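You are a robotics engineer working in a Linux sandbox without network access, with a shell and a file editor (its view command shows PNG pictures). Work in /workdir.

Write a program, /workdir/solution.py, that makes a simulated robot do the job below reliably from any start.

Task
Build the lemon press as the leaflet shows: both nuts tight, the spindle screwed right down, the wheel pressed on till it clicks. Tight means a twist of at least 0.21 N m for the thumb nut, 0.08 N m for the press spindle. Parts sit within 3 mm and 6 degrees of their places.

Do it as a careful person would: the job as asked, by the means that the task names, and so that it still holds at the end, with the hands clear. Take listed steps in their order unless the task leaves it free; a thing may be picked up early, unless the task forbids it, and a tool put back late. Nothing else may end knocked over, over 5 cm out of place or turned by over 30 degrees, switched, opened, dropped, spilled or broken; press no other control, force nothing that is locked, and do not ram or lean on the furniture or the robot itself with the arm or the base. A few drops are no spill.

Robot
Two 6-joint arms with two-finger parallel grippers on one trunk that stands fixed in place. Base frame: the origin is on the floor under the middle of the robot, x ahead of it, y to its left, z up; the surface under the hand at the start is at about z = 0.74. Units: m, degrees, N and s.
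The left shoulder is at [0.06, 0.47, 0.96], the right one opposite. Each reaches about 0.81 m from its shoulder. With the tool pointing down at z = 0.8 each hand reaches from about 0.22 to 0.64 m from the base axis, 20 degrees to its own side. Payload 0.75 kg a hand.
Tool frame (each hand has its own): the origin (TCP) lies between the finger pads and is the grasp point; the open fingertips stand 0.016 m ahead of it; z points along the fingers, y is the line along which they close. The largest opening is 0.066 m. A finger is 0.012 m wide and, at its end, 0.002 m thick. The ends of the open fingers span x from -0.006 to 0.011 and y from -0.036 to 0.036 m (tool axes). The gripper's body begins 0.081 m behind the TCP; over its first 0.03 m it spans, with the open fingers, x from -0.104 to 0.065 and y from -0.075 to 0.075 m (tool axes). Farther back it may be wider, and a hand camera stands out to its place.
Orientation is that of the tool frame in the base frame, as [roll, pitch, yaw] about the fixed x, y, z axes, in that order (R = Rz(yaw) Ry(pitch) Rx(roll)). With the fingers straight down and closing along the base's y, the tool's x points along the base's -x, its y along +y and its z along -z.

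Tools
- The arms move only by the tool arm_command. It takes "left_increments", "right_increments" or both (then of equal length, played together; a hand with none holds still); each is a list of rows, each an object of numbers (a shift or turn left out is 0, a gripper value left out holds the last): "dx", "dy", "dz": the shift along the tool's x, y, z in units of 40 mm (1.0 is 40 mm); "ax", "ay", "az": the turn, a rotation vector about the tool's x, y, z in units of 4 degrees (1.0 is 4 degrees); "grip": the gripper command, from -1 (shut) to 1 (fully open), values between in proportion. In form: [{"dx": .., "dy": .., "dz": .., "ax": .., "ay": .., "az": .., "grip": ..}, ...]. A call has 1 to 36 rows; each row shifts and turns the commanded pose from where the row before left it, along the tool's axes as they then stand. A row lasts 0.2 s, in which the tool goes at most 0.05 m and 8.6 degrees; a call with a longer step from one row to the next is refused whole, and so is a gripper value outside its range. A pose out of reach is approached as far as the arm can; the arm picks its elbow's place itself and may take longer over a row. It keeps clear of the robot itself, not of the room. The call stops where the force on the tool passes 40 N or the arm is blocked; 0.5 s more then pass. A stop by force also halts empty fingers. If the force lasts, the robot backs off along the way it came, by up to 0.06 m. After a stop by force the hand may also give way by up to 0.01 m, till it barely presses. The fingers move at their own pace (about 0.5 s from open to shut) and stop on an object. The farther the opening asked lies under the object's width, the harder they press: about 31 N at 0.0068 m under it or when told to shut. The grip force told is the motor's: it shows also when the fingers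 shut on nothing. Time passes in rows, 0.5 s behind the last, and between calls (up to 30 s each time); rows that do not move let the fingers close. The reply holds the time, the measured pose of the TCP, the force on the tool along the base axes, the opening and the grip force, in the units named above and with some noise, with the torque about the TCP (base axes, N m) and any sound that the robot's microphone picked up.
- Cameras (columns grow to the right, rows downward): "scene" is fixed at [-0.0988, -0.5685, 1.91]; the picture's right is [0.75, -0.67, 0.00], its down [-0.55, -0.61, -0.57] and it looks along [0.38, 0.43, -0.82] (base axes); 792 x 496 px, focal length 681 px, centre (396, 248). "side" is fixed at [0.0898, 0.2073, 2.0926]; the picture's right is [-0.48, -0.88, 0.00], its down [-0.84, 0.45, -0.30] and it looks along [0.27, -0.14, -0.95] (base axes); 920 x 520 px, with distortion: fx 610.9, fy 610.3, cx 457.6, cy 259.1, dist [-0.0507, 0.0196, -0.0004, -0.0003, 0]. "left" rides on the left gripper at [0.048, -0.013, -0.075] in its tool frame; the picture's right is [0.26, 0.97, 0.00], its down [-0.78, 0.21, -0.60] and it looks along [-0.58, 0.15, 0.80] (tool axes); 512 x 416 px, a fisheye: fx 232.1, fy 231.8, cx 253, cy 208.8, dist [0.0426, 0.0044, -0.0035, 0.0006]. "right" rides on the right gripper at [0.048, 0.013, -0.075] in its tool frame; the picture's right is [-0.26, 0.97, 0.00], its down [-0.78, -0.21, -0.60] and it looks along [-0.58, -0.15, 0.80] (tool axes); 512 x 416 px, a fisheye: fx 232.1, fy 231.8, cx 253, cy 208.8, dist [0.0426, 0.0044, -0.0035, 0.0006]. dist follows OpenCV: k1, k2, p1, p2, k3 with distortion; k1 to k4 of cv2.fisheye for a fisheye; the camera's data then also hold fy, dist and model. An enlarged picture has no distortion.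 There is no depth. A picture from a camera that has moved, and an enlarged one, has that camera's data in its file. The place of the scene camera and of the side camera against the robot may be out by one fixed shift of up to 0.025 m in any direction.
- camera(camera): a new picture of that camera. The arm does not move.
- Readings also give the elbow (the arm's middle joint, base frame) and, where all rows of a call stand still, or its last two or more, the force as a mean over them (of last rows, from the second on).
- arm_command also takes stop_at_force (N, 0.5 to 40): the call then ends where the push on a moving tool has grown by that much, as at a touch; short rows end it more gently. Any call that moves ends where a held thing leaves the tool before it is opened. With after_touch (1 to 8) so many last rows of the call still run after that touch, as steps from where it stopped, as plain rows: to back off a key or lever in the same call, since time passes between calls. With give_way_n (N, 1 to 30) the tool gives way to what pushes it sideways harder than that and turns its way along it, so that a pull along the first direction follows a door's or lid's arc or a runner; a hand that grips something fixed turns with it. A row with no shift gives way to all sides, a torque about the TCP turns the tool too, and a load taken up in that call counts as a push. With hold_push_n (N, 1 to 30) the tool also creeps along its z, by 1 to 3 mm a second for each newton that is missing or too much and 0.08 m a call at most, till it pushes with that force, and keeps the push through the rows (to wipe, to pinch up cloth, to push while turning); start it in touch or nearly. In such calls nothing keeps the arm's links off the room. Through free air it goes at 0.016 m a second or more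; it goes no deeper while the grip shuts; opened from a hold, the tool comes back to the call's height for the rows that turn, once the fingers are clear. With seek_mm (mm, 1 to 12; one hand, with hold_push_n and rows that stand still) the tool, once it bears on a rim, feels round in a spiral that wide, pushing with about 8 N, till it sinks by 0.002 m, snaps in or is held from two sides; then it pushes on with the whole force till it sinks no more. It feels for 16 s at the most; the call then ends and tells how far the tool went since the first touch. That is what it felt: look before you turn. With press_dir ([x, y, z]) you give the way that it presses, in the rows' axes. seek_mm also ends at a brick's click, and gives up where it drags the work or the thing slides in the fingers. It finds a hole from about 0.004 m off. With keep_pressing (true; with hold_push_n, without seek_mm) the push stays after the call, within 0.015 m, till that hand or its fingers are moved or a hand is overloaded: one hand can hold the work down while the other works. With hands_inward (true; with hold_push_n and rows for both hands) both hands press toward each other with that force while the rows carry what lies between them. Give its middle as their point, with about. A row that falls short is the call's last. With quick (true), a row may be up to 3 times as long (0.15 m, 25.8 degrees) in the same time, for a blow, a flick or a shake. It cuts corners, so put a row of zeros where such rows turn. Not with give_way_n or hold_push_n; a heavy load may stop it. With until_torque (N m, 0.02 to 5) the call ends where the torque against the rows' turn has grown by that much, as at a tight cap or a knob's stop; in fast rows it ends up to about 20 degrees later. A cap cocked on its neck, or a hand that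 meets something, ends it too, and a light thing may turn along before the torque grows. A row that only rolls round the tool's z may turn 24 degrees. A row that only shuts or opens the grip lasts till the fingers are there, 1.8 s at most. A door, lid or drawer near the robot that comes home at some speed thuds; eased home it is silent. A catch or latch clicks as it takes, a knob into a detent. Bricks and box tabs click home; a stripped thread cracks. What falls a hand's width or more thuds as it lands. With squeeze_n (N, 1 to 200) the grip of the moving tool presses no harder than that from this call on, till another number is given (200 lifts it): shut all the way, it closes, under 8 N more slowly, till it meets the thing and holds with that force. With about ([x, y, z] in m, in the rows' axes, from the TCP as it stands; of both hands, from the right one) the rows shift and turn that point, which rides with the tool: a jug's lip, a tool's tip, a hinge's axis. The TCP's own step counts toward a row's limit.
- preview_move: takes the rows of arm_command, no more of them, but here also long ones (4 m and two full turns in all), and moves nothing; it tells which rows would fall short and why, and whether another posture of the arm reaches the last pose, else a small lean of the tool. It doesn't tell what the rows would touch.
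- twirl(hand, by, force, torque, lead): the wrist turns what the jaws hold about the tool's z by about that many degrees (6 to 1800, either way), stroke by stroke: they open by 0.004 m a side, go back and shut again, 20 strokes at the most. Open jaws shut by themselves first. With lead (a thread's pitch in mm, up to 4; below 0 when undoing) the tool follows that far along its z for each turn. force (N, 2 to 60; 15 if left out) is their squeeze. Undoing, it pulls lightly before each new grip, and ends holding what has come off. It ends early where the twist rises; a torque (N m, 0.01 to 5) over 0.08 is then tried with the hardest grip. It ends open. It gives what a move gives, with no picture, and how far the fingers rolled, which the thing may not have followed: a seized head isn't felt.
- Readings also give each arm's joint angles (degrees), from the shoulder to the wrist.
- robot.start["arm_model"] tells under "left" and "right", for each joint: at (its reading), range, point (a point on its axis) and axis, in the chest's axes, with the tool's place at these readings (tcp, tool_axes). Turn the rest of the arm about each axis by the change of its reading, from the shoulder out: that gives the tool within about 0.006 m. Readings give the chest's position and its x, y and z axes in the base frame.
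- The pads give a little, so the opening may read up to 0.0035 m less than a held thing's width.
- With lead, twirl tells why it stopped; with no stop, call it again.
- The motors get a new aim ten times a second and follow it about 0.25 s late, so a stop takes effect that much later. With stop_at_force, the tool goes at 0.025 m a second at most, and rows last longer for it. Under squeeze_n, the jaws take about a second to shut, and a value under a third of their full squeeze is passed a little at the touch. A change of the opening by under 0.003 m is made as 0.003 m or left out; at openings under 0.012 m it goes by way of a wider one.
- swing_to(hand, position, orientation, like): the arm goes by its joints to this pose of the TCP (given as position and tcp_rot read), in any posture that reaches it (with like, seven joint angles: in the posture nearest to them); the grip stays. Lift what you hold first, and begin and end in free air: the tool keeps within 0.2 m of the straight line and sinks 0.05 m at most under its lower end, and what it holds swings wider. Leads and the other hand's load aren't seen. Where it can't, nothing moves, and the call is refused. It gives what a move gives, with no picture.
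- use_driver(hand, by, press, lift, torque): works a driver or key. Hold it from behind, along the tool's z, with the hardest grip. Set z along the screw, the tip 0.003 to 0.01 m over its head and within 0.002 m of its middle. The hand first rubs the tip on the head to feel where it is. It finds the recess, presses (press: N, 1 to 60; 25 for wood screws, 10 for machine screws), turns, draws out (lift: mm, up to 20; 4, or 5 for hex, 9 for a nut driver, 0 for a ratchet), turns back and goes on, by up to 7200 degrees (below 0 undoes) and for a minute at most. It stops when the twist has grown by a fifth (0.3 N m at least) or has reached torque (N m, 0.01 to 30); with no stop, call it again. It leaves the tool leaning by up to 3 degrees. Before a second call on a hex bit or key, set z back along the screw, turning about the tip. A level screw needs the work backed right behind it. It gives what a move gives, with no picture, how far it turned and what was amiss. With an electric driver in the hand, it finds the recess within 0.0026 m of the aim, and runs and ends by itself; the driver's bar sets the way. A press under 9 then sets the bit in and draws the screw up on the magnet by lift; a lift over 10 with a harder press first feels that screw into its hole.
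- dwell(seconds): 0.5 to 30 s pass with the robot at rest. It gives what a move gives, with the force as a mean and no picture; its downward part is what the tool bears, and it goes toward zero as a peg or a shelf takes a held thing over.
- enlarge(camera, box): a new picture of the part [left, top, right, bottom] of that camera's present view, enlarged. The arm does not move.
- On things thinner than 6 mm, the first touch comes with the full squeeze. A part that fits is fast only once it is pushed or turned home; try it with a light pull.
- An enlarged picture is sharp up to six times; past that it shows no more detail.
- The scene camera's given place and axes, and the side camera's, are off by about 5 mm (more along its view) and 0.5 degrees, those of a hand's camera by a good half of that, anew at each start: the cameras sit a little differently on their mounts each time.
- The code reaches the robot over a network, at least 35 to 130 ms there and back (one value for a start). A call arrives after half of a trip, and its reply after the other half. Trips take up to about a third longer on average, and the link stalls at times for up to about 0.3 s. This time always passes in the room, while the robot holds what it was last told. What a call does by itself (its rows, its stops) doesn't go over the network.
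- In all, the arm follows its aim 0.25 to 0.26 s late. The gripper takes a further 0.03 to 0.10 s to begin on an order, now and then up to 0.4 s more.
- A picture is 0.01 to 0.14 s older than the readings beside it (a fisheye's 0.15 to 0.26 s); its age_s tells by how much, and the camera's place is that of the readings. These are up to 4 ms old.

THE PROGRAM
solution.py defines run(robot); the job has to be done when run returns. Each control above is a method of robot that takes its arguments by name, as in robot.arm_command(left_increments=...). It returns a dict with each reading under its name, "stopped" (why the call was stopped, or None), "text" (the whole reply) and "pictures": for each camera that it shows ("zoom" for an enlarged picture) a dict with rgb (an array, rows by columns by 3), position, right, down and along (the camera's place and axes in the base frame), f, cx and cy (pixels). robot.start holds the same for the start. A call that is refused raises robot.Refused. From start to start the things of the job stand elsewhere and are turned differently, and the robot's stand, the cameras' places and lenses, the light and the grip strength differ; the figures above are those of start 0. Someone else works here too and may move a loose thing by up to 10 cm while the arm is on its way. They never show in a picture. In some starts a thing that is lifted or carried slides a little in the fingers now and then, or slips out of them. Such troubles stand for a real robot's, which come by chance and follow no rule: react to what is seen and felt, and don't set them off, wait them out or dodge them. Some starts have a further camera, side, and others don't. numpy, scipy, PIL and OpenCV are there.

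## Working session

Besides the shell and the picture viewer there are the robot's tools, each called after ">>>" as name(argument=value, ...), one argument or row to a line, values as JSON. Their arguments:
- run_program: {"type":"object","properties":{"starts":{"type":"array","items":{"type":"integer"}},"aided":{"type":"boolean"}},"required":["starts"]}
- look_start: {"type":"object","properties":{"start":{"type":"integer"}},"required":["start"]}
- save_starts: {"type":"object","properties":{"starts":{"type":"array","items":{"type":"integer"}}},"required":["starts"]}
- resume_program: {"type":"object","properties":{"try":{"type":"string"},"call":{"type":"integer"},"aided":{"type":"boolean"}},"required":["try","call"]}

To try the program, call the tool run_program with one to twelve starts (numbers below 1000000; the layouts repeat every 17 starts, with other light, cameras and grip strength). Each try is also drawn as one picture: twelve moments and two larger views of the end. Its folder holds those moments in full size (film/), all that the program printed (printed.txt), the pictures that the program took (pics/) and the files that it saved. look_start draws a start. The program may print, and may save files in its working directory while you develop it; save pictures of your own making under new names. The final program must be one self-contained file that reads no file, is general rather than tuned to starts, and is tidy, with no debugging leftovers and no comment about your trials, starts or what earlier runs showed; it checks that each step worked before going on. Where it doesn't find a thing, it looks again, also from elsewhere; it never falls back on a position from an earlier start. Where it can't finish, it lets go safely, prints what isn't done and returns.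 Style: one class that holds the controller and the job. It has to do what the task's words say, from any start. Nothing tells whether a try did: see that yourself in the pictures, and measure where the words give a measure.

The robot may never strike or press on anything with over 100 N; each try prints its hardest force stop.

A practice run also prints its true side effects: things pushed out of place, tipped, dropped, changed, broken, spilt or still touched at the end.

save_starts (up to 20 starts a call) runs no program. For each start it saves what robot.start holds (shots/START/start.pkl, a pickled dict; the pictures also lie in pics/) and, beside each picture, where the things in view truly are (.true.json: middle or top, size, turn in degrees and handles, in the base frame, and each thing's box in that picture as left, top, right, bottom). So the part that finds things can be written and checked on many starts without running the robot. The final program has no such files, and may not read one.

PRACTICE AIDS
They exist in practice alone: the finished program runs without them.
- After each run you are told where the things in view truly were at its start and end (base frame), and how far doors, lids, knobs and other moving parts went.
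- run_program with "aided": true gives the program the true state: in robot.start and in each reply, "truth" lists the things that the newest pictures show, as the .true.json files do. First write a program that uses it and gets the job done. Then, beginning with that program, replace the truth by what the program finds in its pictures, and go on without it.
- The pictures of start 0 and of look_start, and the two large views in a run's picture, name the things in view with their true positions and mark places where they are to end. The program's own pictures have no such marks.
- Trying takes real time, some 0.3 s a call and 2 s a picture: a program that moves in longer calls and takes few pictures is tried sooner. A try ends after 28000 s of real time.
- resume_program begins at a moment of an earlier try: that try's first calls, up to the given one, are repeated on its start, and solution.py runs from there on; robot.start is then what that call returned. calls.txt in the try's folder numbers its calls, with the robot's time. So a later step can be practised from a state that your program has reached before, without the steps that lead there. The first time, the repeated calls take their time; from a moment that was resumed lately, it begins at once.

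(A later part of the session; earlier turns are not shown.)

```bash
cd /workdir; cat src/10_geometry.py src/20_shapes.py src/25_grasps.py
```

```text
"""Builds the lemon press with two arms.

Lengths are in millimetres and angles in degrees. A pose is a 4 x 4 matrix; a twist is a shift followed by a
rotation vector. The poses of all things and the arms' calibration form one Kalman filter, which is fed by
fitting the edges of each thing's shape to the cameras' pictures.
"""
import itertools
from types import SimpleNamespace as Record

import cv2
import numpy as np
from scipy.ndimage import binary_erosion
from scipy.spatial import ConvexHull, cKDTree
from scipy.spatial.transform import Rotation

TABLE = 740.0
RADIAN = np.pi / 180
UP = np.array([0.0, 0.0, 1.0])


# ---------------------------------------------------------------------------------------------------- geometry

def shift(x=0.0, y=0.0, z=0.0):
    pose = np.eye(4)
    pose[:3, 3] = x, y, z
    return pose


def turn(axis, angle):
    i, j = {"x": (1, 2), "y": (2, 0), "z": (0, 1)}[axis]
    pose = np.eye(4)
    pose[i, i] = pose[j, j] = np.cos(angle * RADIAN)
    pose[j, i] = np.sin(angle * RADIAN)
    pose[i, j] = -pose[j, i]
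    return pose


def on_table(x, y, yaw=0.0):
    return shift(x, y, TABLE) @ turn("z", yaw)


def yaw_of(pose):
    return np.arctan2(pose[1, 0], pose[0, 0]) / RADIAN


def angle_between(a, b):
    return np.arctan2(length(np.cross(a, b)), np.dot(a, b)) / RADIAN


def length(vectors):
    return np.linalg.norm(vectors, axis=-1)


def unit(vectors):
    return vectors / (length(vectors)[..., None] + 1e-12)


def spread_out(points, count):
    """The indices of that many points which lie far from each other."""
    picks, distance = [0], length(points - points[0])
    while len(picks) < min(count, len(points)):
        picks.append(int(distance.argmax()))
        distance = np.minimum(distance, length(points - points[picks[-1]]))
    return picks


def place_points(pose, points):
    return points @ pose[:3, :3].T + pose[:3, 3]


def invert(pose):
    inverse = np.eye(4)
    inverse[:3, :3] = pose[:3, :3].T
    inverse[:3, 3] = -pose[:3, 3] @ pose[:3, :3]
    return inverse


def pose_of(twist):
    pose = shift(*twist[:3])
    pose[:3, :3] = cv2.Rodrigues(np.asarray(twist[3:], float) * RADIAN)[0]
    return pose


def twist_between(start, end):
    step = invert(start) @ end
    return np.r_[step[:3, 3], Rotation.from_matrix(step[:3, :3]).as_rotvec() / RADIAN]


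def adjoint(pose):
    """The matrix that carries a twist from the pose's own axes to the axes in which the pose is given."""
    matrix = np.zeros((6, 6))
    matrix[:3, :3] = matrix[3:, 3:] = pose[:3, :3]
    matrix[:3, 3:] = np.cross(pose[:3, 3], pose[:3, :3].T).T * RADIAN
    return matrix


# -------------------------------------------------------------------------------------------------- kinematics

SHOULDER = {"left": np.array([60.0, 470.0, 960.0]), "right": np.array([60.0, -470.0, 960.0])}
JOINT_SIGNS = {"left": np.array([-1, 1, 1, -1, 1, -1]), "right": np.ones(6)}
JOINT_AXES = "zyyxyx"
LOWEST_JOINTS, HIGHEST_JOINTS = np.array([-165, -95, 18, -145, 9, -173]), np.array([165, 70, 168, 145, 125, 173])
ELBOW_OFFSET, UPPER_ARM, FOREARM, WRIST_TO_TOOL = 59.55, 300.0, 300.0, 200.3
LINKS = [np.eye(4), np.eye(4), shift(ELBOW_OFFSET, 0, UPPER_ARM) @ turn("y", -90), shift(FOREARM), np.eye(4), np.eye(4)]
FLANGE = shift(WRIST_TO_TOOL) @ turn("y", 90)


def link_poses(side, joints):
    """The poses of the six links, from the waist outward, and last that of the tool."""
    poses = [shift(*SHOULDER[side])]
    for link, axis, angle in zip(LINKS, JOINT_AXES, joints * JOINT_SIGNS[side]):
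        poses.append(poses[-1] @ link @ turn(axis, angle))
    return poses[1:] + [poses[-1] @ FLANGE]


def tool_pose(side, joints):
    return link_poses(side, joints)[-1]


def joint_twists(side, joints):
    """The twist in the base frame for one degree of each joint, as columns."""
    poses = link_poses(side, joints)
    axes = np.array([pose[:3, "xyz".index(axis)] for pose, axis in zip(poses, JOINT_AXES)]) * JOINT_SIGNS[side][:, None]
    return np.vstack([np.cross([pose[:3, 3] for pose in poses[:6]], axes).T * RADIAN, axes.T])


def solve_joints(side, pose):
    """The joint angles with the elbow up for a pose of the tool, or None if it is out of reach."""
    wrist = pose[:3, 3] - WRIST_TO_TOOL * pose[:3, 2] - SHOULDER[side]
    upper, crook = np.hypot(ELBOW_OFFSET, UPPER_ARM), np.arctan2(ELBOW_OFFSET, UPPER_ARM)
    cosine = (wrist @ wrist - upper ** 2 - FOREARM ** 2) / (2 * upper * FOREARM)
    if abs(cosine) > 1:
        return None
    bend = np.arccos(cosine)
    rise = np.arctan2(wrist[2], np.hypot(*wrist[:2])) + np.arctan2(FOREARM * np.sin(bend), upper + FOREARM * cosine)
    waist, shoulder, elbow = np.array([np.arctan2(wrist[1], wrist[0]), np.pi / 2 - crook - rise, bend + crook]) / RADIAN
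    hand = (turn("z", waist) @ turn("y", shoulder + elbow - 90)).T @ pose @ turn("y", -90)
    wrist_angles = np.arctan2([hand[1, 0], np.hypot(hand[1, 0], hand[2, 0]), hand[0, 1]],
                              [-hand[2, 0], hand[0, 0], hand[0, 2]])
    return np.r_[waist, shoulder, elbow, wrist_angles / RADIAN] * JOINT_SIGNS[side]


def leaning(side, point, tilt=0.0, twist=0.0):
    """A tool pose whose fingers point down and, by the tilt, away from the shoulder."""
    outward = np.asarray(point) - SHOULDER[side]
    return shift(*point) @ turn("z", np.arctan2(outward[1], outward[0]) / RADIAN) @ turn("y", 180 - tilt) @ turn("z", twist)


# ------------------------------------------------------------------------------------------------------ shapes
# A shape has sharp edges (points with tangents), upright cylinders whose outline depends on the view, convex
# solids that hide what lies behind them, and a skin of coloured surface points.

PLATE_TOP, ROD_OFFSET, ROD_TOP = 11.8, 93.0, 137.0
PAN_FLOOR, BOSS_TOP, POCKET_RADIUS = 3.0, 15.0, 40.1
STAVE_LENGTH, TUBE_LENGTH, BEAM_HEIGHT, NUT_HEIGHT, HOOP_HEIGHT, RAM_HEIGHT = 64.0, 92.0, 20.0, 12.0, 15.0, 68.0
THREAD_LENGTH, COLLAR_HEIGHT, STUB_TOP, WHEEL_HEIGHT = 46.0, 14.0, 26.0, 25.0
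TIP_X, TIP_Z, FINGER_SLOPE, WIDEST = 3.5, 15.1, 0.104, 66.0
MOST_FACES = 18


def new_shape():
    return Record(points=[], tangents=[], cylinders=[], solids=[])


def circle(radius, centre=(0, 0), corners=72):
    angles = (np.arange(corners) + 0.5) * 2 * np.pi / corners
    return np.c_[np.cos(angles), np.sin(angles)] * radius + centre


def rectangle(half_x, half_y, centre=(0, 0), rounding=0.0, corners=24):
    arcs = circle(1.0, corners=corners if rounding else 4)
    return np.sign(arcs) * [half_x - rounding, half_y - rounding] + arcs * rounding + centre


def turned(outline, angle):
    return np.asarray(outline, float) @ turn("z", angle)[:2, :2].T


def at_height(outline, z):
    return np.c_[outline, np.full(len(outline), z)]


def add_edge(shape, corners, spacing):
    """Samples a chain of straight lines evenly."""
    corners = np.asarray(corners, float)
    steps = np.diff(corners, axis=0)
    along = np.r_[0, np.cumsum(length(steps))]
    count = max(1, round(along[-1] / spacing))
    marks = (np.arange(count) + 0.5) * along[-1] / count
    piece = np.searchsorted(along, marks) - 1
    shape.tangents.append(unit(steps[piece]))
    shape.points.append(corners[piece] + unit(steps[piece]) * (marks - along[piece])[:, None])


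def add_rim(shape, outline, z, spacing):
    add_edge(shape, at_height(np.vstack([outline, outline[:1]]), z), spacing)


def add_uprights(shape, outline, bottom, top, spacing):
    for x, y in outline:
        add_edge(shape, [(x, y, bottom), (x, y, top)], spacing)


def add_prism(shape, outline, bottom, top, colour):
    shape.solids.append((np.vstack([at_height(outline, bottom), at_height(outline, top)]), colour))


def add_cylinder(shape, radius, bottom, top, colour, centre=(0, 0), spacing=None):
    add_prism(shape, circle(radius, centre, 16), bottom, top, colour)
    if spacing:
        for z in np.arange(bottom + spacing / 2, top, spacing):
            shape.cylinders.append((*centre, z, radius))


def add_ring(shape, inner, outer, bottom, top, colour, pieces=16):
    inside, outside = circle(inner / np.cos(np.pi / pieces), corners=pieces), circle(outer, corners=pieces)
    for k in range(pieces):
        add_prism(shape, [inside[k - 1], outside[k - 1], outside[k], inside[k]], bottom, top, colour)


def depth_in(planes, points):
    """How far each point lies inside each solid (points by solids); negative outside."""
    heights = points @ planes[..., :3].reshape(-1, 3).T + planes[..., 3].ravel()
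    return -heights.reshape(len(points), *planes.shape[:2]).max(axis=2)


def finish(shape, spacing=4.0):
    """Turns the lists into arrays, the solids into their faces' planes, and samples the skin."""
    shape.points, shape.tangents = (np.vstack(rows + [np.zeros((0, 3))]) for rows in (shape.points, shape.tangents))
    shape.cylinders = np.reshape(shape.cylinders, (-1, 4))
    planes, skin, colours = [], [], []
    for corners, colour in shape.solids:
        hull = ConvexHull(corners)
        faces = np.unique(hull.equations.round(4) + 0.0, axis=0)
        planes.append(np.resize(faces, (MOST_FACES, 4)))
        for face in faces:
            flat = corners[np.abs(corners @ face[:3] + face[3]) < 0.05]
            middle = flat.mean(axis=0)
            axes = np.linalg.svd(flat - middle)[2][:2]
            reach = np.abs((flat - middle) @ axes.T).max(axis=0)
            ticks = [((np.arange(n) + 0.5) / n * 2 - 1) * r for r, n in zip(reach, np.ceil(2 * reach / spacing))]
            grid = middle + np.array(list(itertools.product(*ticks))) @ axes
            grid = grid[depth_in(faces[None], grid)[:, 0] > -0.1]
            skin.append(np.c_[grid, np.tile(face[:3], (len(grid), 1))])
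            colours += [colour] * len(grid)
    shape.planes, skin = np.array(planes), np.vstack(skin)
    outer = depth_in(shape.planes, skin[:, :3] + 0.3 * skin[:, 3:]).max(axis=1) < 0
    shape.skin, shape.normals, shape.colours = skin[outer, :3], skin[outer, 3:], np.array(colours)[outer]
    shape.corners = np.vstack([corners for corners, _ in shape.solids])
    shape.middle = (shape.corners.min(axis=0) + shape.corners.max(axis=0)) / 2
    shape.half = shape.corners.max(axis=0) - shape.middle
    shape.radius = length(shape.corners - shape.middle).max()
    return shape


def base_shape():
    shape = new_shape()
    add_rim(shape, rectangle(114.5, 82.5, rounding=11.6), 11.5, 8)
    add_rim(shape, rectangle(115, 83, rounding=12), 1.0, 12)
    add_prism(shape, rectangle(115, 83, rounding=12, corners=12), 0, 11.5, "green")
    for peg in np.vstack([rectangle(45, 74.5), rectangle(74.5, 45)]):
        add_cylinder(shape, 3.8, 11.5, 16.5, "green", peg, 2.5)
        add_rim(shape, circle(3.8, peg), 12, 4)
    for x in (-ROD_OFFSET, ROD_OFFSET):
        add_cylinder(shape, 3.95, 11.5, ROD_TOP - 1, "steel", (x, 0), 5)
        add_rim(shape, circle(3, (x, 0)), ROD_TOP, 2)
    return finish(shape)


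def pan_shape():
    shape = new_shape()
    add_rim(shape, rectangle(69.7, 69.7, rounding=9.7), 19.5, 7)
    add_rim(shape, rectangle(70, 70, rounding=10), 0.7, 10)
    add_rim(shape, rectangle(67.7, 67.7, rounding=7.7), 19.5, 10)
    add_prism(shape, rectangle(70, 70, rounding=10, corners=12), 0, PAN_FLOOR, "cream")
    add_cylinder(shape, 35, 0, BOSS_TOP, "cream")
    for angle in range(0, 360, 90):
        add_prism(shape, turned(rectangle(1.2, 63, (68.8, 0)), angle), 0, 19.7, "cream")
    add_prism(shape, rectangle(11.9, 13, (0, -83)), 0, PAN_FLOOR, "cream")
    for side in (-1, 1):
        add_prism(shape, rectangle(1.25, 13, (side * 10.65, -83)), 0, 15, "cream")
        add_edge(shape, [(side * 11.9, -72, 15), (side * 11.9, -96, 15)], 4)
    add_edge(shape, [(-11.9, -72, 0.3), (-11.9, -96, 0.3), (11.9, -96, 0.3), (11.9, -72, 0.3)], 4)
    for angle in range(90, 450, 36):
        wall = turned(rectangle(1.2, 7.8, (46.4, 0)), angle)
        wedge = np.vstack([turned([(35.3, 9.6), (44.7, 9.6)], angle), turned([(44.7, -9.6), (35.3, -9.6)], angle + 36)])
        for outline in (wall, wedge):
            add_prism(shape, outline, 0, BOSS_TOP, "cream")
            add_rim(shape, outline, BOSS_TOP, 4)
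        add_edge(shape, at_height(turned([(35, -7.5), (35, 7.5)], angle), BOSS_TOP), 4)
    return finish(shape)


def rack_shape():
    shape = new_shape()
    outline = rectangle(90, 45)
    add_rim(shape, outline, 19, 6)
    add_rim(shape, outline, 0, 8)
    add_uprights(shape, outline, 1, 18, 6)
    add_prism(shape, outline, 0, 19, "brown")
    for slot in RACK_SLOTS:
        add_rim(shape, rectangle(10.25, 5.9, slot[:2, 3]), 19, 8)
    return finish(shape)


def stave_shape():
    shape = new_shape()
    add_uprights(shape, rectangle(8.8, 4.3), 3, STAVE_LENGTH - 3, 4)
    for z, end in ((2.3, 0.0), (STAVE_LENGTH - 2.3, STAVE_LENGTH)):
        add_rim(shape, rectangle(8.9, 4.4), z, 2)
        add_rim(shape, rectangle(7.5, 3.0), end, 2)
    shape.solids.append((np.vstack([at_height(rectangle(8.8, 4.3), z) for z in (2.3, STAVE_LENGTH - 2.3)]
                                   + [at_height(rectangle(7.5, 3.0), z) for z in (0, STAVE_LENGTH)]), "wood"))
    return finish(shape, 3)


def hoop_shape():
    shape = new_shape()
    for radius, z in ((49.2, HOOP_HEIGHT), (37.3, HOOP_HEIGHT), (37.3, 12), (49.3, 0), (46.7, 0)):
        add_rim(shape, circle(radius), z, 5)
    add_ring(shape, 37.3, 49.3, 12, HOOP_HEIGHT, "steel", 24)
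    add_ring(shape, 46.7, 49.3, 0, 12, "steel", 24)
    return finish(shape)


def ram_shape():
    shape = new_shape()
    add_rim(shape, circle(33.8), 13, 4)
    add_rim(shape, circle(34), 0.5, 4)
    add_rim(shape, circle(13.8), RAM_HEIGHT, 3)
    add_cylinder(shape, 34, 0, 13, "wood", spacing=4)
    add_cylinder(shape, 14, 13, RAM_HEIGHT - 3, "wood", spacing=4)
    add_cylinder(shape, 14, RAM_HEIGHT - 3, RAM_HEIGHT, "steel")
    return finish(shape)


def stand_shape():
    shape = new_shape()
    for outline, top in ((rectangle(52.5, 30, (5, 0)), 6), (rectangle(22.5, 30, (80, 0)), 24)):
        add_rim(shape, outline, top, 5)
        add_prism(shape, outline, 0, top, "brown")
    add_rim(shape, rectangle(75, 30, (27.5, 0)), 0, 6)
    add_rim(shape, circle(7.5, (80, 0)), 24, 3)
    return finish(shape)


def tube_shape():
    shape = new_shape()
    add_cylinder(shape, 9, 0, TUBE_LENGTH, "steel", spacing=4)
    for radius, z in itertools.product((9, 4.4), (0, TUBE_LENGTH)):
        add_rim(shape, circle(radius), z, 2)
    return finish(shape)


def beam_shape():
    shape = new_shape()
    outline = rectangle(108, 15)
    add_prism(shape, outline, 0, BEAM_HEIGHT, "green")
    add_uprights(shape, outline, 1, BEAM_HEIGHT - 1, 4)
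    for z in (0, BEAM_HEIGHT):
        add_rim(shape, outline, z, 4)
        for x, radius in ((-ROD_OFFSET, 4.6), (0, 6.6), (ROD_OFFSET, 4.6)):
            add_rim(shape, circle(radius, (x, 0)), z, 2)
    return finish(shape)


def nut_shape():
    shape = new_shape()
    add_cylinder(shape, 14.9, 1, NUT_HEIGHT - 1, "brass", spacing=2.5)
    add_cylinder(shape, 14, 0, NUT_HEIGHT, "gleaming brass")
    for z, rim in ((0, 1), (NUT_HEIGHT, NUT_HEIGHT - 1)):
        add_rim(shape, circle(4.3), z, 1.5)
        add_rim(shape, circle(14.7), rim, 2.5)
    return finish(shape)


def spindle_shape():
    """Its origin lies under the collar, its z points to the stub."""
    shape = new_shape()
    add_cylinder(shape, 14, 0, COLLAR_HEIGHT, "brass", spacing=2)
    add_cylinder(shape, 5, COLLAR_HEIGHT, STUB_TOP, "steel", spacing=2)
    add_cylinder(shape, 5.7, 3 - THREAD_LENGTH, 0, "steel", spacing=2)
    add_cylinder(shape, 3.5, -THREAD_LENGTH, 0, "steel")
    for radius, z in ((13.8, 0.3), (13.8, COLLAR_HEIGHT - 0.3), (4.8, STUB_TOP - 0.2), (3.5, -THREAD_LENGTH)):
        add_rim(shape, circle(radius), z, 2)
    return finish(shape, 3)


def wheel_shape():
    shape = new_shape()
    add_cylinder(shape, 12, 0, WHEEL_HEIGHT, "red", spacing=2.5)
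    add_rim(shape, circle(11.6), WHEEL_HEIGHT - 0.4, 2)
    add_ring(shape, 33.6, 41.4, 0.8, 9.2, "red")
    for radius, z in itertools.product((33.8, 41.2), (1, 9)):
        add_rim(shape, circle(radius), z, 4)
    return finish(shape)


def finger_shape(side):
    """A finger on the tool's positive or negative y, with the jaws shut."""
    def inner(x, z):
        return x, side * FINGER_SLOPE * (TIP_Z - z), z

    def outer(x, z):
        return x, side * min(1.6 + 0.455 * (TIP_Z - z), 27), z

    shape = new_shape()
    blade = [(-1.45, TIP_Z), (8.5, TIP_Z), (18.6, -36), (-19.9, -36)]
    knuckle = [(18.6, -36), (28, -45), (29, -53), (22, -62), (-22, -62), (-27, -55), (-19.9, -36)]
    for outline in (blade, knuckle, rectangle(20, 7, (0, -68))):
        shape.solids.append((np.array([face(x, z) for x, z in outline for face in (inner, outer)]), "dark"))
    add_edge(shape, [outer(16.4, -25), outer(8.5, TIP_Z)], 1.5)
    add_edge(shape, [inner(*blade[3]), inner(*blade[0]), inner(*blade[1])], 1.5)
    return finish(shape)


def palm_shape(side):
    """The rail, the motor, the hand camera and the bracket behind the fingers."""
    shape = new_shape()
    for outline, front, back in ((rectangle(20, 75), -74, -101), (rectangle(32, 27, (-9, 0)), -89, -215),
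                                 (rectangle(23, 13, (43, 13 * side)), -68, -93),
                                 (rectangle(40, 23, (-78, 0)), -95, -143)):
        add_prism(shape, outline, back, front, "dark")
    return finish(shape, 8)


RACK_SLOTS = [shift(34 * k, y, 5) for y in (-26, 26) for k in range(-2, 3)]
STAND_SLOTS = [shift(x, 0, 6) for x in (-27.5, 27.5)]

ROUND = ("hoop", "ram", "tube", "nut", "spindle", "wheel")

# The ways in which each thing can rest on the table, each with the turn after which it looks the same.
UPRIGHT = np.eye(4)
RESTINGS = {"base": [(turn("z", -180), 180)], "pan": [(UPRIGHT, 360)], "rack": [(UPRIGHT, 180)], "stand": [(UPRIGHT, 360)],
            "hoop": [(UPRIGHT, 0)], "nut": [(UPRIGHT, 0)], "wheel": [(UPRIGHT, 0)], "beam": [(UPRIGHT, 180)],
            "ram": [(UPRIGHT, 0), (shift(z=36.4) @ turn("y", 110), 360)],
            "spindle": [(shift(z=13.8) @ turn("y", 80.5), 360)],
            "stave": [(UPRIGHT, 180), (shift(0, 32, 4.4) @ turn("x", 90), 180), (shift(-32, 0, 8.9) @ turn("y", 90), 180)],
            "tube": [(UPRIGHT, 0), (shift(-46, 0, 9) @ turn("y", 90), 180)]}

# The looks of each material: mean and spread of log(red / green), log(blue / green) and log(green), less the table's.
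COLOURS = {"table": [((0, 0, -0.05), (0.04, 0.04, 0.3))],
           "green": [((-0.17, -0.29, -0.45), (0.13, 0.08, 0.35))],
           "brown": [((0.42, -0.2, -0.85), (0.12, 0.09, 0.35))],
           "wood": [((0.46, -0.42, -0.55), (0.14, 0.11, 0.5))],
           "cream": [((0.2, -0.14, 0.25), (0.07, 0.08, 0.25))],
           "steel": [((0.13, -0.08, -0.35), (0.09, 0.075, 0.55)), ((0.06, -0.04, -0.85), (0.07, 0.06, 0.25))],
           "brass": [((0.33, -0.8, -0.4), (0.13, 0.27, 0.7)), ((0.22, -0.4, -0.7), (0.09, 0.15, 0.4))],
           "gleaming brass": [((0.33, -0.8, -0.4), (0.13, 0.27, 0.7)), ((0.19, -0.3, 0.45), (0.07, 0.22, 0.2))],
           "red": [((1.0, -0.17, -0.85), (0.28, 0.18, 0.45))]}

# ------------------------------------------------------------------------------------------------------ grasps

ALL_ROUND, LEANS = range(0, 360, 15), range(-45, 46, 15)


def pinches(point, azimuths, tilts, width, bite, gap=7.0, use="carry", cost=0.0, frame=UPRIGHT):
    """Grasps of a point in a thing's axes. The jaws close across the azimuth, the fingers lean about that line
    by the tilt, and their tips reach past the point by the bite. A thing to be twirled lies on the tool's axis."""
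    back = shift(0 if use == "twirl" else -3, 0, bite - TIP_Z)
    return [Record(pose=frame @ shift(*point) @ turn("z", azimuth) @ turn("y", 180 - tilt) @ back,
                   width=width, opening=width + 2 * gap, use=use, cost=cost) for azimuth in azimuths for tilt in tilts]


def wall_pinches(point, azimuths, tilts, width, bite, cost=0.0):
    """Grasps of a wall that runs round a thing's z, at a point turned by each azimuth."""
    return [grasp for azimuth in azimuths for grasp in
            pinches(place_points(turn("z", azimuth), np.array(point)), (azimuth, azimuth + 180), tilts, width, bite, cost=cost)]


GRASPS = {
    "base": [grasp for x in (-ROD_OFFSET, ROD_OFFSET) for grasp in pinches((x, 0, 58), ALL_ROUND, LEANS, 8, 11, 9)],
    "pan": (wall_pinches((0, 68.8, 12), (-90, 0, 90), LEANS, 2.5, 5)
            + [grasp for x in (-35, 35) for grasp in wall_pinches((x, 68.8, 12), (0, 90, 180, 270), LEANS, 2.5, 5, 1.0)]),
    "stave": [grasp for z in (8, STAVE_LENGTH - 8) for grasp in
              pinches((0, 0, z), (0, 180), ALL_ROUND, 9, 7) + pinches((0, 0, z), (90, 270), ALL_ROUND, 18, 2.5, use="shift")],
    "hoop": wall_pinches((0, 43.3, HOOP_HEIGHT - 1.5), ALL_ROUND, (-15, 0, 15), 12, 5.5),
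    "ram": pinches((0, 0, RAM_HEIGHT - 12), ALL_ROUND, ALL_ROUND, 28, 7, 6),
    "tube": [grasp for z in (12, TUBE_LENGTH - 12) for grasp in pinches((0, 0, z), ALL_ROUND, ALL_ROUND, 18, 7)],
    "beam": pinches((0, 0, 12), (0, 180), LEANS, 30, 6),
    "nut": pinches((0, 0, 6), ALL_ROUND, [0], 30, 2.3, use="twirl") + pinches((0, 0, 7.5), ALL_ROUND, LEANS, 30, 2, use="shift"),
    "spindle": (pinches((0, 0, 7), ALL_ROUND, [0], 28, 4.5, use="twirl")
                + pinches((0, 0, -22), ALL_ROUND, (-80, -90, -105), 12, 5.5, 6, use="offer")
                + pinches((0, 0, 7), ALL_ROUND, ALL_ROUND, 28, 4, 5, use="shift")
                + pinches((0, 0, 7), np.arange(0, 360, 7.5), np.arange(-135, -44, 7.5), 28, 1.5, 5, use="shift", cost=0.5)
                + pinches((0, 7, 0), (0, 180), ALL_ROUND, 14, -7.2, 5, use="shift", cost=0.5, frame=turn("x", 90))),
    "wheel": pinches((0, 0, 19), ALL_ROUND, LEANS, 24, 5.5),
}

# The poses, in a thing's own axes, in which it looks and serves the same.
SPINS = [turn("z", angle) for angle in ALL_ROUND]
HALF_TURNS = [turn("z", 0), turn("z", 180)]
ALIKE = {"pan": [UPRIGHT], "hoop": SPINS, "ram": SPINS, "beam": HALF_TURNS, "nut": SPINS, "spindle": SPINS, "wheel": SPINS,
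         "stave": HALF_TURNS + [pose @ shift(z=STAVE_LENGTH) @ turn("y", 180) for pose in HALF_TURNS],
         "tube": SPINS + [pose @ shift(z=TUBE_LENGTH) @ turn("y", 180) for pose in SPINS]}
```

```bash
cd /workdir; cat src/30_belief.py src/50_motion.py
```

```text
# ---------------------------------------------------------------------------------------------- the controller

CAMERA_MOUNT = {"left": pose_of([48.2, -12.8, -74.7, -31.15, -24.0, 72.45]),
                "right": pose_of([48.2, 12.8, -74.7, -25.7, -33.35, 100.8])}
OFFSET_SPREAD = np.array([1.8, 0.8, 0.8, 4.0, 2.5, 2.5])
PLAY = np.array([0.06, 0.08, 0.08, 0.1, 0.12, 0.12])
JOINT_SCATTER = np.array([0.06, 0.14, 0.15, 0.06, 0.09, 0.08])
STIFFNESS = np.array([4.0, 4.5, 4.4, 0.9, 3.0, 0.18])
FLAT = np.array([1, 1, 0, 0, 0, 1])
SLIPS = [0.5, 0.1, 0.5, 0.6, 0.8, 0.4], [1.5, 0.3, 1.5, 1.8, 2.4, 1.2], [4, 0.3, 8, 1.5, 4, 1], [3, 0.5, 3, 4, 12, 3]
SEAT_DOUBTS = [0.7, 0.7, 2, 1.5, 1.5, 1], [3, 3, 6, 5, 5, 5]
BOTH = ("left", "right")
AWAY = shift(z=-5000)
PLATFORM = np.array([(x, y, z) for y in range(-620, 621, 10) for x, z in ((185, 800), (185, 820), (185, 840), (160, 840), (130, 840))], float)
STAND_OFF, RISE, HOVER, RELEASE, STROKE = 40.0, 20.0, 22.0, 5.0, 290.0
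LIGHT_GRIP, HARD_GRIP = 13, 200
PECKS = [(0, 0), (0, 0), (1.2, 0), (-0.6, 1), (-0.6, -1), (-2, 0), (1, 1.7), (1, -1.7)]
# Rounds of places (x, y, z, tilt, twist) from which the right hand looks at its half of the table; the left mirrors them.
STATIONS = [[(375, -370, 1000, 0, 0), (455, -420, 945, -12, 0), (455, -335, 945, 0, -60), (385, -225, 950, -15, -30),
             (450, -220, 945, 24, 0), (345, -90, 980, 0, 0), (480, -80, 945, 15, 90)],
            [(400, -500, 950, 10, 0), (470, -300, 950, 28, 0), (420, -280, 940, 0, 30), (310, -400, 960, -4, 0),
             (385, -170, 940, -15, 0), (455, -115, 940, 0, -60)]]


class PressBuilder:
    class Trouble(Exception):
        """A step did not work out."""

    def __init__(self, robot):
        self.robot = robot
        self.covariance = np.zeros((0, 0))
        self.bodies = []
        self.clutter = PLATFORM
        self.shapes = {"base": base_shape(), "pan": pan_shape(), "rack": rack_shape(), "stave": stave_shape(),
                       "hoop": hoop_shape(), "ram": ram_shape(), "stand": stand_shape(), "tube": tube_shape(),
                       "beam": beam_shape(), "nut": nut_shape(), "spindle": spindle_shape(), "wheel": wheel_shape()}
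        self.arms = {side: self.add_arm(side) for side in BOTH}
        (self.base, self.rack, self.pan, self.stand, self.beam, self.wheel, self.hoop, self.ram, self.spindle, *self.nuts) = (
            self.add_body(kind, None, AWAY, np.zeros(6)) for kind in "base rack pan stand beam wheel hoop ram spindle nut nut".split())
        self.staves = [self.add_body("stave", self.rack, slot, [0.6, 0.6, 0.2, 0.3, 0.3, 2]) for slot in RACK_SLOTS]
        self.tubes = [self.add_body("tube", self.stand, slot, [0.6, 0.6, 0.4, 0.3, 0.3, 0]) for slot in STAND_SLOTS]
        self.lost = None
        self.note(robot.start)

    # ------------------------------------------------------------------------------------------------- belief

    def add_states(self, spread):
        first, count = len(self.covariance), len(spread)
        self.covariance = np.pad(self.covariance, (0, count))
        self.covariance[first:, first:] = np.diag(np.square(spread))
        return slice(first, first + count)

    def add_body(self, kind, parent, pose, spread, shape=None):
        """Adds a thing whose pose is given against its parent: another body, an arm, or None for the room."""
        body = Record(kind=kind, shape=shape or self.shapes.get(kind), parent=parent, pose=pose, rise=RISE, last_seen=None,
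                      places=[(parent, pose)] if kind in ("stave", "tube") else [], states=self.add_states(spread))
        self.bodies.append(body)
        return body

    def add_arm(self, side):
        """An arm's foot and camera sit a little off, and its joints differ from their readings by offsets and play."""
        arm = Record(kind="arm", side=side, errors=np.zeros(12), joints=np.zeros(6), opening=WIDEST, held=None,
                     grasp=None, view=None, parked=False,
                     aim=None, aim_known=False, heading=np.zeros(6), trim=np.zeros((2, 6)), table_colour=None,
                     states=self.add_states(np.r_[OFFSET_SPREAD, PLAY]))
        arm.parent = self.add_body("foot", None, shift(*SHOULDER[side]), [4, 4, 3, 0.4, 0.4, 0])
        arm.camera = self.add_body("camera", arm, CAMERA_MOUNT[side], [2.5, 2.5, 2.5, 0.6, 0.6, 0.6])
        arm.palm = self.add_body("palm", arm, np.eye(4), np.zeros(6), palm_shape(-1 if side == "left" else 1))
        arm.fingers = [self.add_body("finger", arm, np.eye(4), np.zeros(6), finger_shape(sign)) for sign in (-1, 1)]
        return arm

    @staticmethod
    def misplacement(arm):
        """The motion that takes an arm from where it is meant to stand to where it stands."""
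        return arm.parent.pose @ shift(*-SHOULDER[arm.side])

    def pose_for(self, arm, joints):
        """Where the tool truly is when the joints read so."""
        return self.misplacement(arm) @ tool_pose(arm.side, joints + arm.errors[:6] + arm.errors[6:])

    def joints_for(self, arm, pose):
        """What the joints read when the tool truly is there; None if it is out of reach."""
        joints = solve_joints(arm.side, invert(self.misplacement(arm)) @ pose)
        return None if joints is None else joints - arm.errors[:6] - arm.errors[6:]

    def where(self, body):
        """The believed pose in the base frame; for an arm that of its tool."""
        if body is None:
            return np.eye(4)
        return self.pose_for(body, body.joints) if body.kind == "arm" else self.where(body.parent) @ body.pose

    def is_missing(self, body):
        return self.where(body)[2, 3] < 0

    def sensitivity(self, body):
        """The body's twist in the base frame for a unit of each state."""
        matrix = np.zeros((6, len(self.covariance)))
        while body is not None:
            if body.kind == "arm":
                twists = joint_twists(body.side, body.joints + body.errors[:6])
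                matrix[:, body.states] = np.tile(adjoint(self.misplacement(body)) @ twists, 2)
            else:
                matrix[:, body.states] = adjoint(self.where(body))
            body = body.parent
        return matrix

    def relative_sensitivity(self, body, other):
        """The same for the body's motion against another, in the body's own axes."""
        return adjoint(invert(self.where(body))) @ (self.sensitivity(body) - self.sensitivity(other))

    def correct(self, change):
        for arm in self.arms.values():
            arm.errors = arm.errors + change[arm.states]
        for body in self.bodies:
            if change[body.states].any():
                body.pose = body.pose @ pose_of(change[body.states])

    def put(self, body, parent, pose, spread, kept=np.zeros(6)):
        """Gives a body a new parent and pose. Kept and spread, both in the parent's axes, tell which of its
        former errors stay with it and how large the new ones are."""
        axes = np.kron(np.eye(2), pose[:3, :3])
        former = self.relative_sensitivity(body, parent)
        change = np.eye(len(self.covariance))
        change[body.states] = axes.T @ np.diag(kept) @ axes @ former
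        self.covariance = change @ self.covariance @ change.T
        body.parent, body.pose = parent, pose
        self.loosen(body, spread)

    def loosen(self, body, spread):
        """Adds doubt about a body's pose, in its parent's axes; a load turns about the fingertips."""
        pivot = shift(3, 0, 8) if body.parent is not None and body.parent.kind == "arm" else shift(*body.pose[:3, 3])
        axes = adjoint(invert(body.pose) @ pivot)
        axes[5] *= body.kind not in ROUND
        self.covariance[body.states, body.states] += axes @ np.diag(np.square(spread)) @ axes.T

    def note(self, reply):
        """Takes over the readings of a reply."""
        self.latest = Record(stances=[], heard=str(reply.get("heard", "")))
        for side, arm in self.arms.items():
            pose = shift(*np.multiply(reply[side + "_position"], 1000))
            pose[:3, :3] = Rotation.from_euler("xyz", reply[side + "_tcp_rot"], degrees=True).as_matrix()
            joints = solve_joints(side, pose)
            if joints is None:
                joints = np.delete(reply[side + "_joint angles"], 2)
            if arm.aim is None or reply.get("stopped"):
                arm.aim, arm.aim_known = joints, False
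            arm.opening, arm.grip_force = reply[side + "_grip_width"] * 1000, reply[side + "_grip_force"]
            self.latest.stances.append((joints, arm.opening))
        self.revisit(self.latest)
        return reply

    def set_joints(self, arm, joints):
        """What is known of the joints' play fades as they move."""
        kept = np.full(6, np.exp(-np.abs(joints - arm.joints).max() / 15))
        play = np.arange(6, 12) + arm.states.start
        arm.joints = joints
        arm.errors[6:] *= kept
        self.covariance[play] *= kept[:, None]
        self.covariance[:, play] *= kept
        self.covariance[play, play] += (1 - kept ** 2) * PLAY ** 2

    # ------------------------------------------------------------------------------------------------- motion

    @staticmethod
    def leads(arm, joints):
        """How far the aim has to lead each joint to overcome friction and weight: moving down, and moving up."""
        links = link_poses(arm.side, joints)
        lever = np.mean([length((links[k][:3, 3] - SHOULDER[arm.side])[:2]) for k in (3, 6)])
        elbow = (links[2][:2, 3] - SHOULDER[arm.side][:2]) @ links[0][:2, 0]
        down = [-0.14, -0.95 - 0.0018 * elbow - 0.0022 * lever, -0.72, -0.1, -0.22, -0.14]
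        return np.array([down, [0.14, -0.3, -0.03, 0.1, 0.26, 0.14]]) + arm.trim

    def aims_along(self, arm, path):
        """The aims that make the joints follow a path of joint readings, one for each row."""
        aims, aim, last = [], arm.aim, arm.joints
        for joints in path:
            moving = np.abs(joints - last) > 0.04
            arm.heading = np.where(moving, np.sign(joints - last), arm.heading)
            down, up = self.leads(arm, joints)
            lead = np.where(arm.heading > 0, up, down)
            if not aims and abs((last + lead - aim)[1]) > 0.8 and moving[1]:
                aims.append(np.where(moving, last + 0.85 * lead + 0.15 * (aim - last), aim))
            aim, last = np.where(moving, joints + lead, aim), np.where(moving, joints, last)
            aims.append(aim)
        return aims

    @staticmethod
    def rows_to(arm, aim):
        """The rows of arm_command that take the arm's aim to other joint angles."""
        for count in itertools.count(1):
            poses = [tool_pose(arm.side, joints) for joints in np.linspace(arm.aim, aim, count + 1)]
            steps = np.array([twist_between(*pair) for pair in zip(poses, poses[1:])])
            if length(steps[:, :3]).max() < 49 and length(steps[:, 3:]).max() < 8.5:
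                arm.aim = aim
                return [dict(zip(("dx", "dy", "dz", "ax", "ay", "az"), (step / [40, 40, 40, 4, 4, 4]).tolist()))
                        for step in steps]

    def command(self, control, **arguments):
        """Calls one of the robot's controls and takes over its readings."""
        try:
            return self.note(control(**arguments))
        except self.robot.Refused as refusal:
            for arm in self.arms.values():
                arm.aim, arm.aim_known = arm.joints, False
            raise self.Trouble(f"a move was refused: {refusal}") from refusal

    def play(self, moves, opening=None, **options):
        """Moves arms through their aims, given as (arm, aims), and raises Trouble if the robot stops the call."""
        rows = {arm.side: [row for aim in aims for row in self.rows_to(arm, aim)] for arm, aims in moves}
        count = max(map(len, rows.values()))
        for side_rows in rows.values():
            side_rows += [{"dx": 0.0}] * (count - len(side_rows))
            if opening is not None:
                side_rows[0] = dict(side_rows[0], grip=float(np.clip(2 * opening / WIDEST - 1, -1, 1)))
        for first in range(0, count, 36):
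            reply = self.command(self.robot.arm_command, **options,
                                 **{side + "_increments": side_rows[first:first + 36] for side, side_rows in rows.items()})
            if reply["stopped"]:
                raise self.Trouble(f"the arm was stopped: {reply['stopped']}")
            if "out of reach" in reply["text"] or "leant on" in reply["text"]:
                for arm, _ in moves:
                    arm.aim, arm.aim_known = arm.joints, False
                raise self.Trouble("the arm could not go where it was sent")
        return reply

    def follow(self, arm, path, opening=None, rest=0, **options):
        aims = self.aims_along(arm, path)
        return self.play([(arm, aims + aims[-1:] * rest)], opening, **options)

    def set_grip(self, arm, opening, **options):
        return self.play([(arm, [arm.aim])], opening, **options)

    @staticmethod
    def sweep(side, start, end, speed=38.0):
        """Joint angles for each row of a smooth move; the speed is the most millimetres in a row."""
        samples = [tool_pose(side, joints) for joints in np.linspace(start, end, 5)]
        steps = np.array([twist_between(*pair) for pair in zip(samples, samples[1:])])
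        count = int(4 * max(length(steps[:, :3]).max() / speed, length(steps[:, 3:]).max() / 7.5)) + 2
        pace = np.minimum(np.minimum(np.arange(count) + 1, count - np.arange(count)), 2.0)
        return list(start + np.outer(np.cumsum(pace) / pace.sum(), end - start))

    def line(self, arm, start, end, speed):
        """Joint readings for each row of a straight move of the tool."""
        step = twist_between(start, end)
        count = int(max(length(step[:3]) / speed, length(step[3:]) / 4)) + 1
        path = [self.joints_for(arm, start @ pose_of(step * (k + 1) / count)) for k in range(count)]
        if any(joints is None for joints in path):
            raise self.Trouble("a pose is out of reach")
        return path

    def learn_friction(self, arm, before):
        """After a free move: adapts the leads to how far the joints that moved have stayed behind their aims."""
        moved = arm.joints - before
        for joint in np.flatnonzero((np.abs(moved) > 0.25) & (np.sign(moved) == arm.heading)):
            way = int(moved[joint] > 0)
            miss = (arm.aim - arm.joints - self.leads(arm, arm.joints)[way])[joint]
            arm.trim[way, joint] += 0.15 * np.clip(miss, -0.4, 0.4)

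    def settle(self, arm, goal, tolerance=0.7, spot=(0, 0, 0), lever=0.0, height=0.35):
        """Corrects the tool's pose at a spot in its axes, by those joints that gain more than their friction spoils.
        The lever tells how far from the spot a turn about the vertical matters, and height how much the height does."""
        weights = np.array([1, 1, height, 0.5, 0.5, max(0.3, lever * RADIAN)])
        for _ in range(4):
            here, before = self.where(arm) @ shift(*spot), arm.joints
            miss = weights * (np.kron(np.eye(2), here[:3, :3]) @ twist_between(here, goal @ shift(*spot)))
            effects = weights[:, None] * (adjoint(shift(*-here[:3, 3])) @ joint_twists(arm.side, before + arm.errors[:6]))
            options = []
            for used in itertools.product((0, 1), repeat=6):
                change = np.linalg.lstsq(effects * used, miss, rcond=1e-4)[0] * used
                scatter = JOINT_SCATTER * used * np.where(np.sign(change) == arm.heading, 1, 1.7)
                options.append((length(np.r_[miss - effects @ change, scatter * length(effects.T)]), change))
            change = min(options, key=lambda option: option[0])[1]
            if length(miss) < tolerance or not change.any():
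                return
            down, up = self.leads(arm, before)
            aim = np.where((change != 0) & (np.sign(change) != arm.heading), before + np.where(change > 0, up, down), arm.aim) + change
            arm.heading = np.where(change, np.sign(change), arm.heading)
            self.play([(arm, np.linspace(arm.aim, aim, 4)[1:])])
            self.learn_friction(arm, before)

    def roll(self, arm, degrees, pace=23.0, **options):
        """Turns the wrist alone, clockwise as the tool looks; the pace is the most degrees in a row."""
        count = int(abs(degrees) / pace) + 1
        arm.aim = arm.aim + np.eye(6)[5] * degrees * JOINT_SIGNS[arm.side]
        return self.command(self.robot.arm_command, **options, **{arm.side + "_increments": [{"az": degrees / count / 4}] * count})

    def push(self, arm, point, force):
        """Presses straight down at a point, by leading each joint as far as its friction and softness ask."""
        torques = -force * (adjoint(shift(*-point)) @ joint_twists(arm.side, arm.joints))[2] / RADIAN / 1000
        down, up = self.leads(arm, arm.joints)
        aim = arm.joints + (up + down) / 2 + np.clip(torques, -1, 1) * (up - down) / 2 + torques / STIFFNESS
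        return self.play([(arm, np.linspace(arm.aim, aim, 5)[1:])])

    def slide(self, arm, goal, speed=12.0, **options):
        """Moves the tool straight to a pose."""
        return self.follow(arm, self.line(arm, self.where(arm), goal, speed), **options)

    def renew_aim(self, arm):
        """In free air: tells the robot outright an aim that holds the arm still, after a call that has left it unknown."""
        if not arm.aim_known:
            arm.aim, arm.aim_known, arm.heading = arm.joints + self.leads(arm, arm.joints).mean(axis=0), True, np.zeros(6)
            pose = tool_pose(arm.side, arm.aim)
            self.command(self.robot.swing_to, hand=arm.side, position=(pose[:3, 3] / 1000).tolist(), like=np.insert(arm.aim, 2, 0).tolist(),
                         orientation=Rotation.from_matrix(pose[:3, :3]).as_euler("xyz", True).tolist())
            if not arm.aim_known:
                raise self.Trouble("the arm is not free to move")
```

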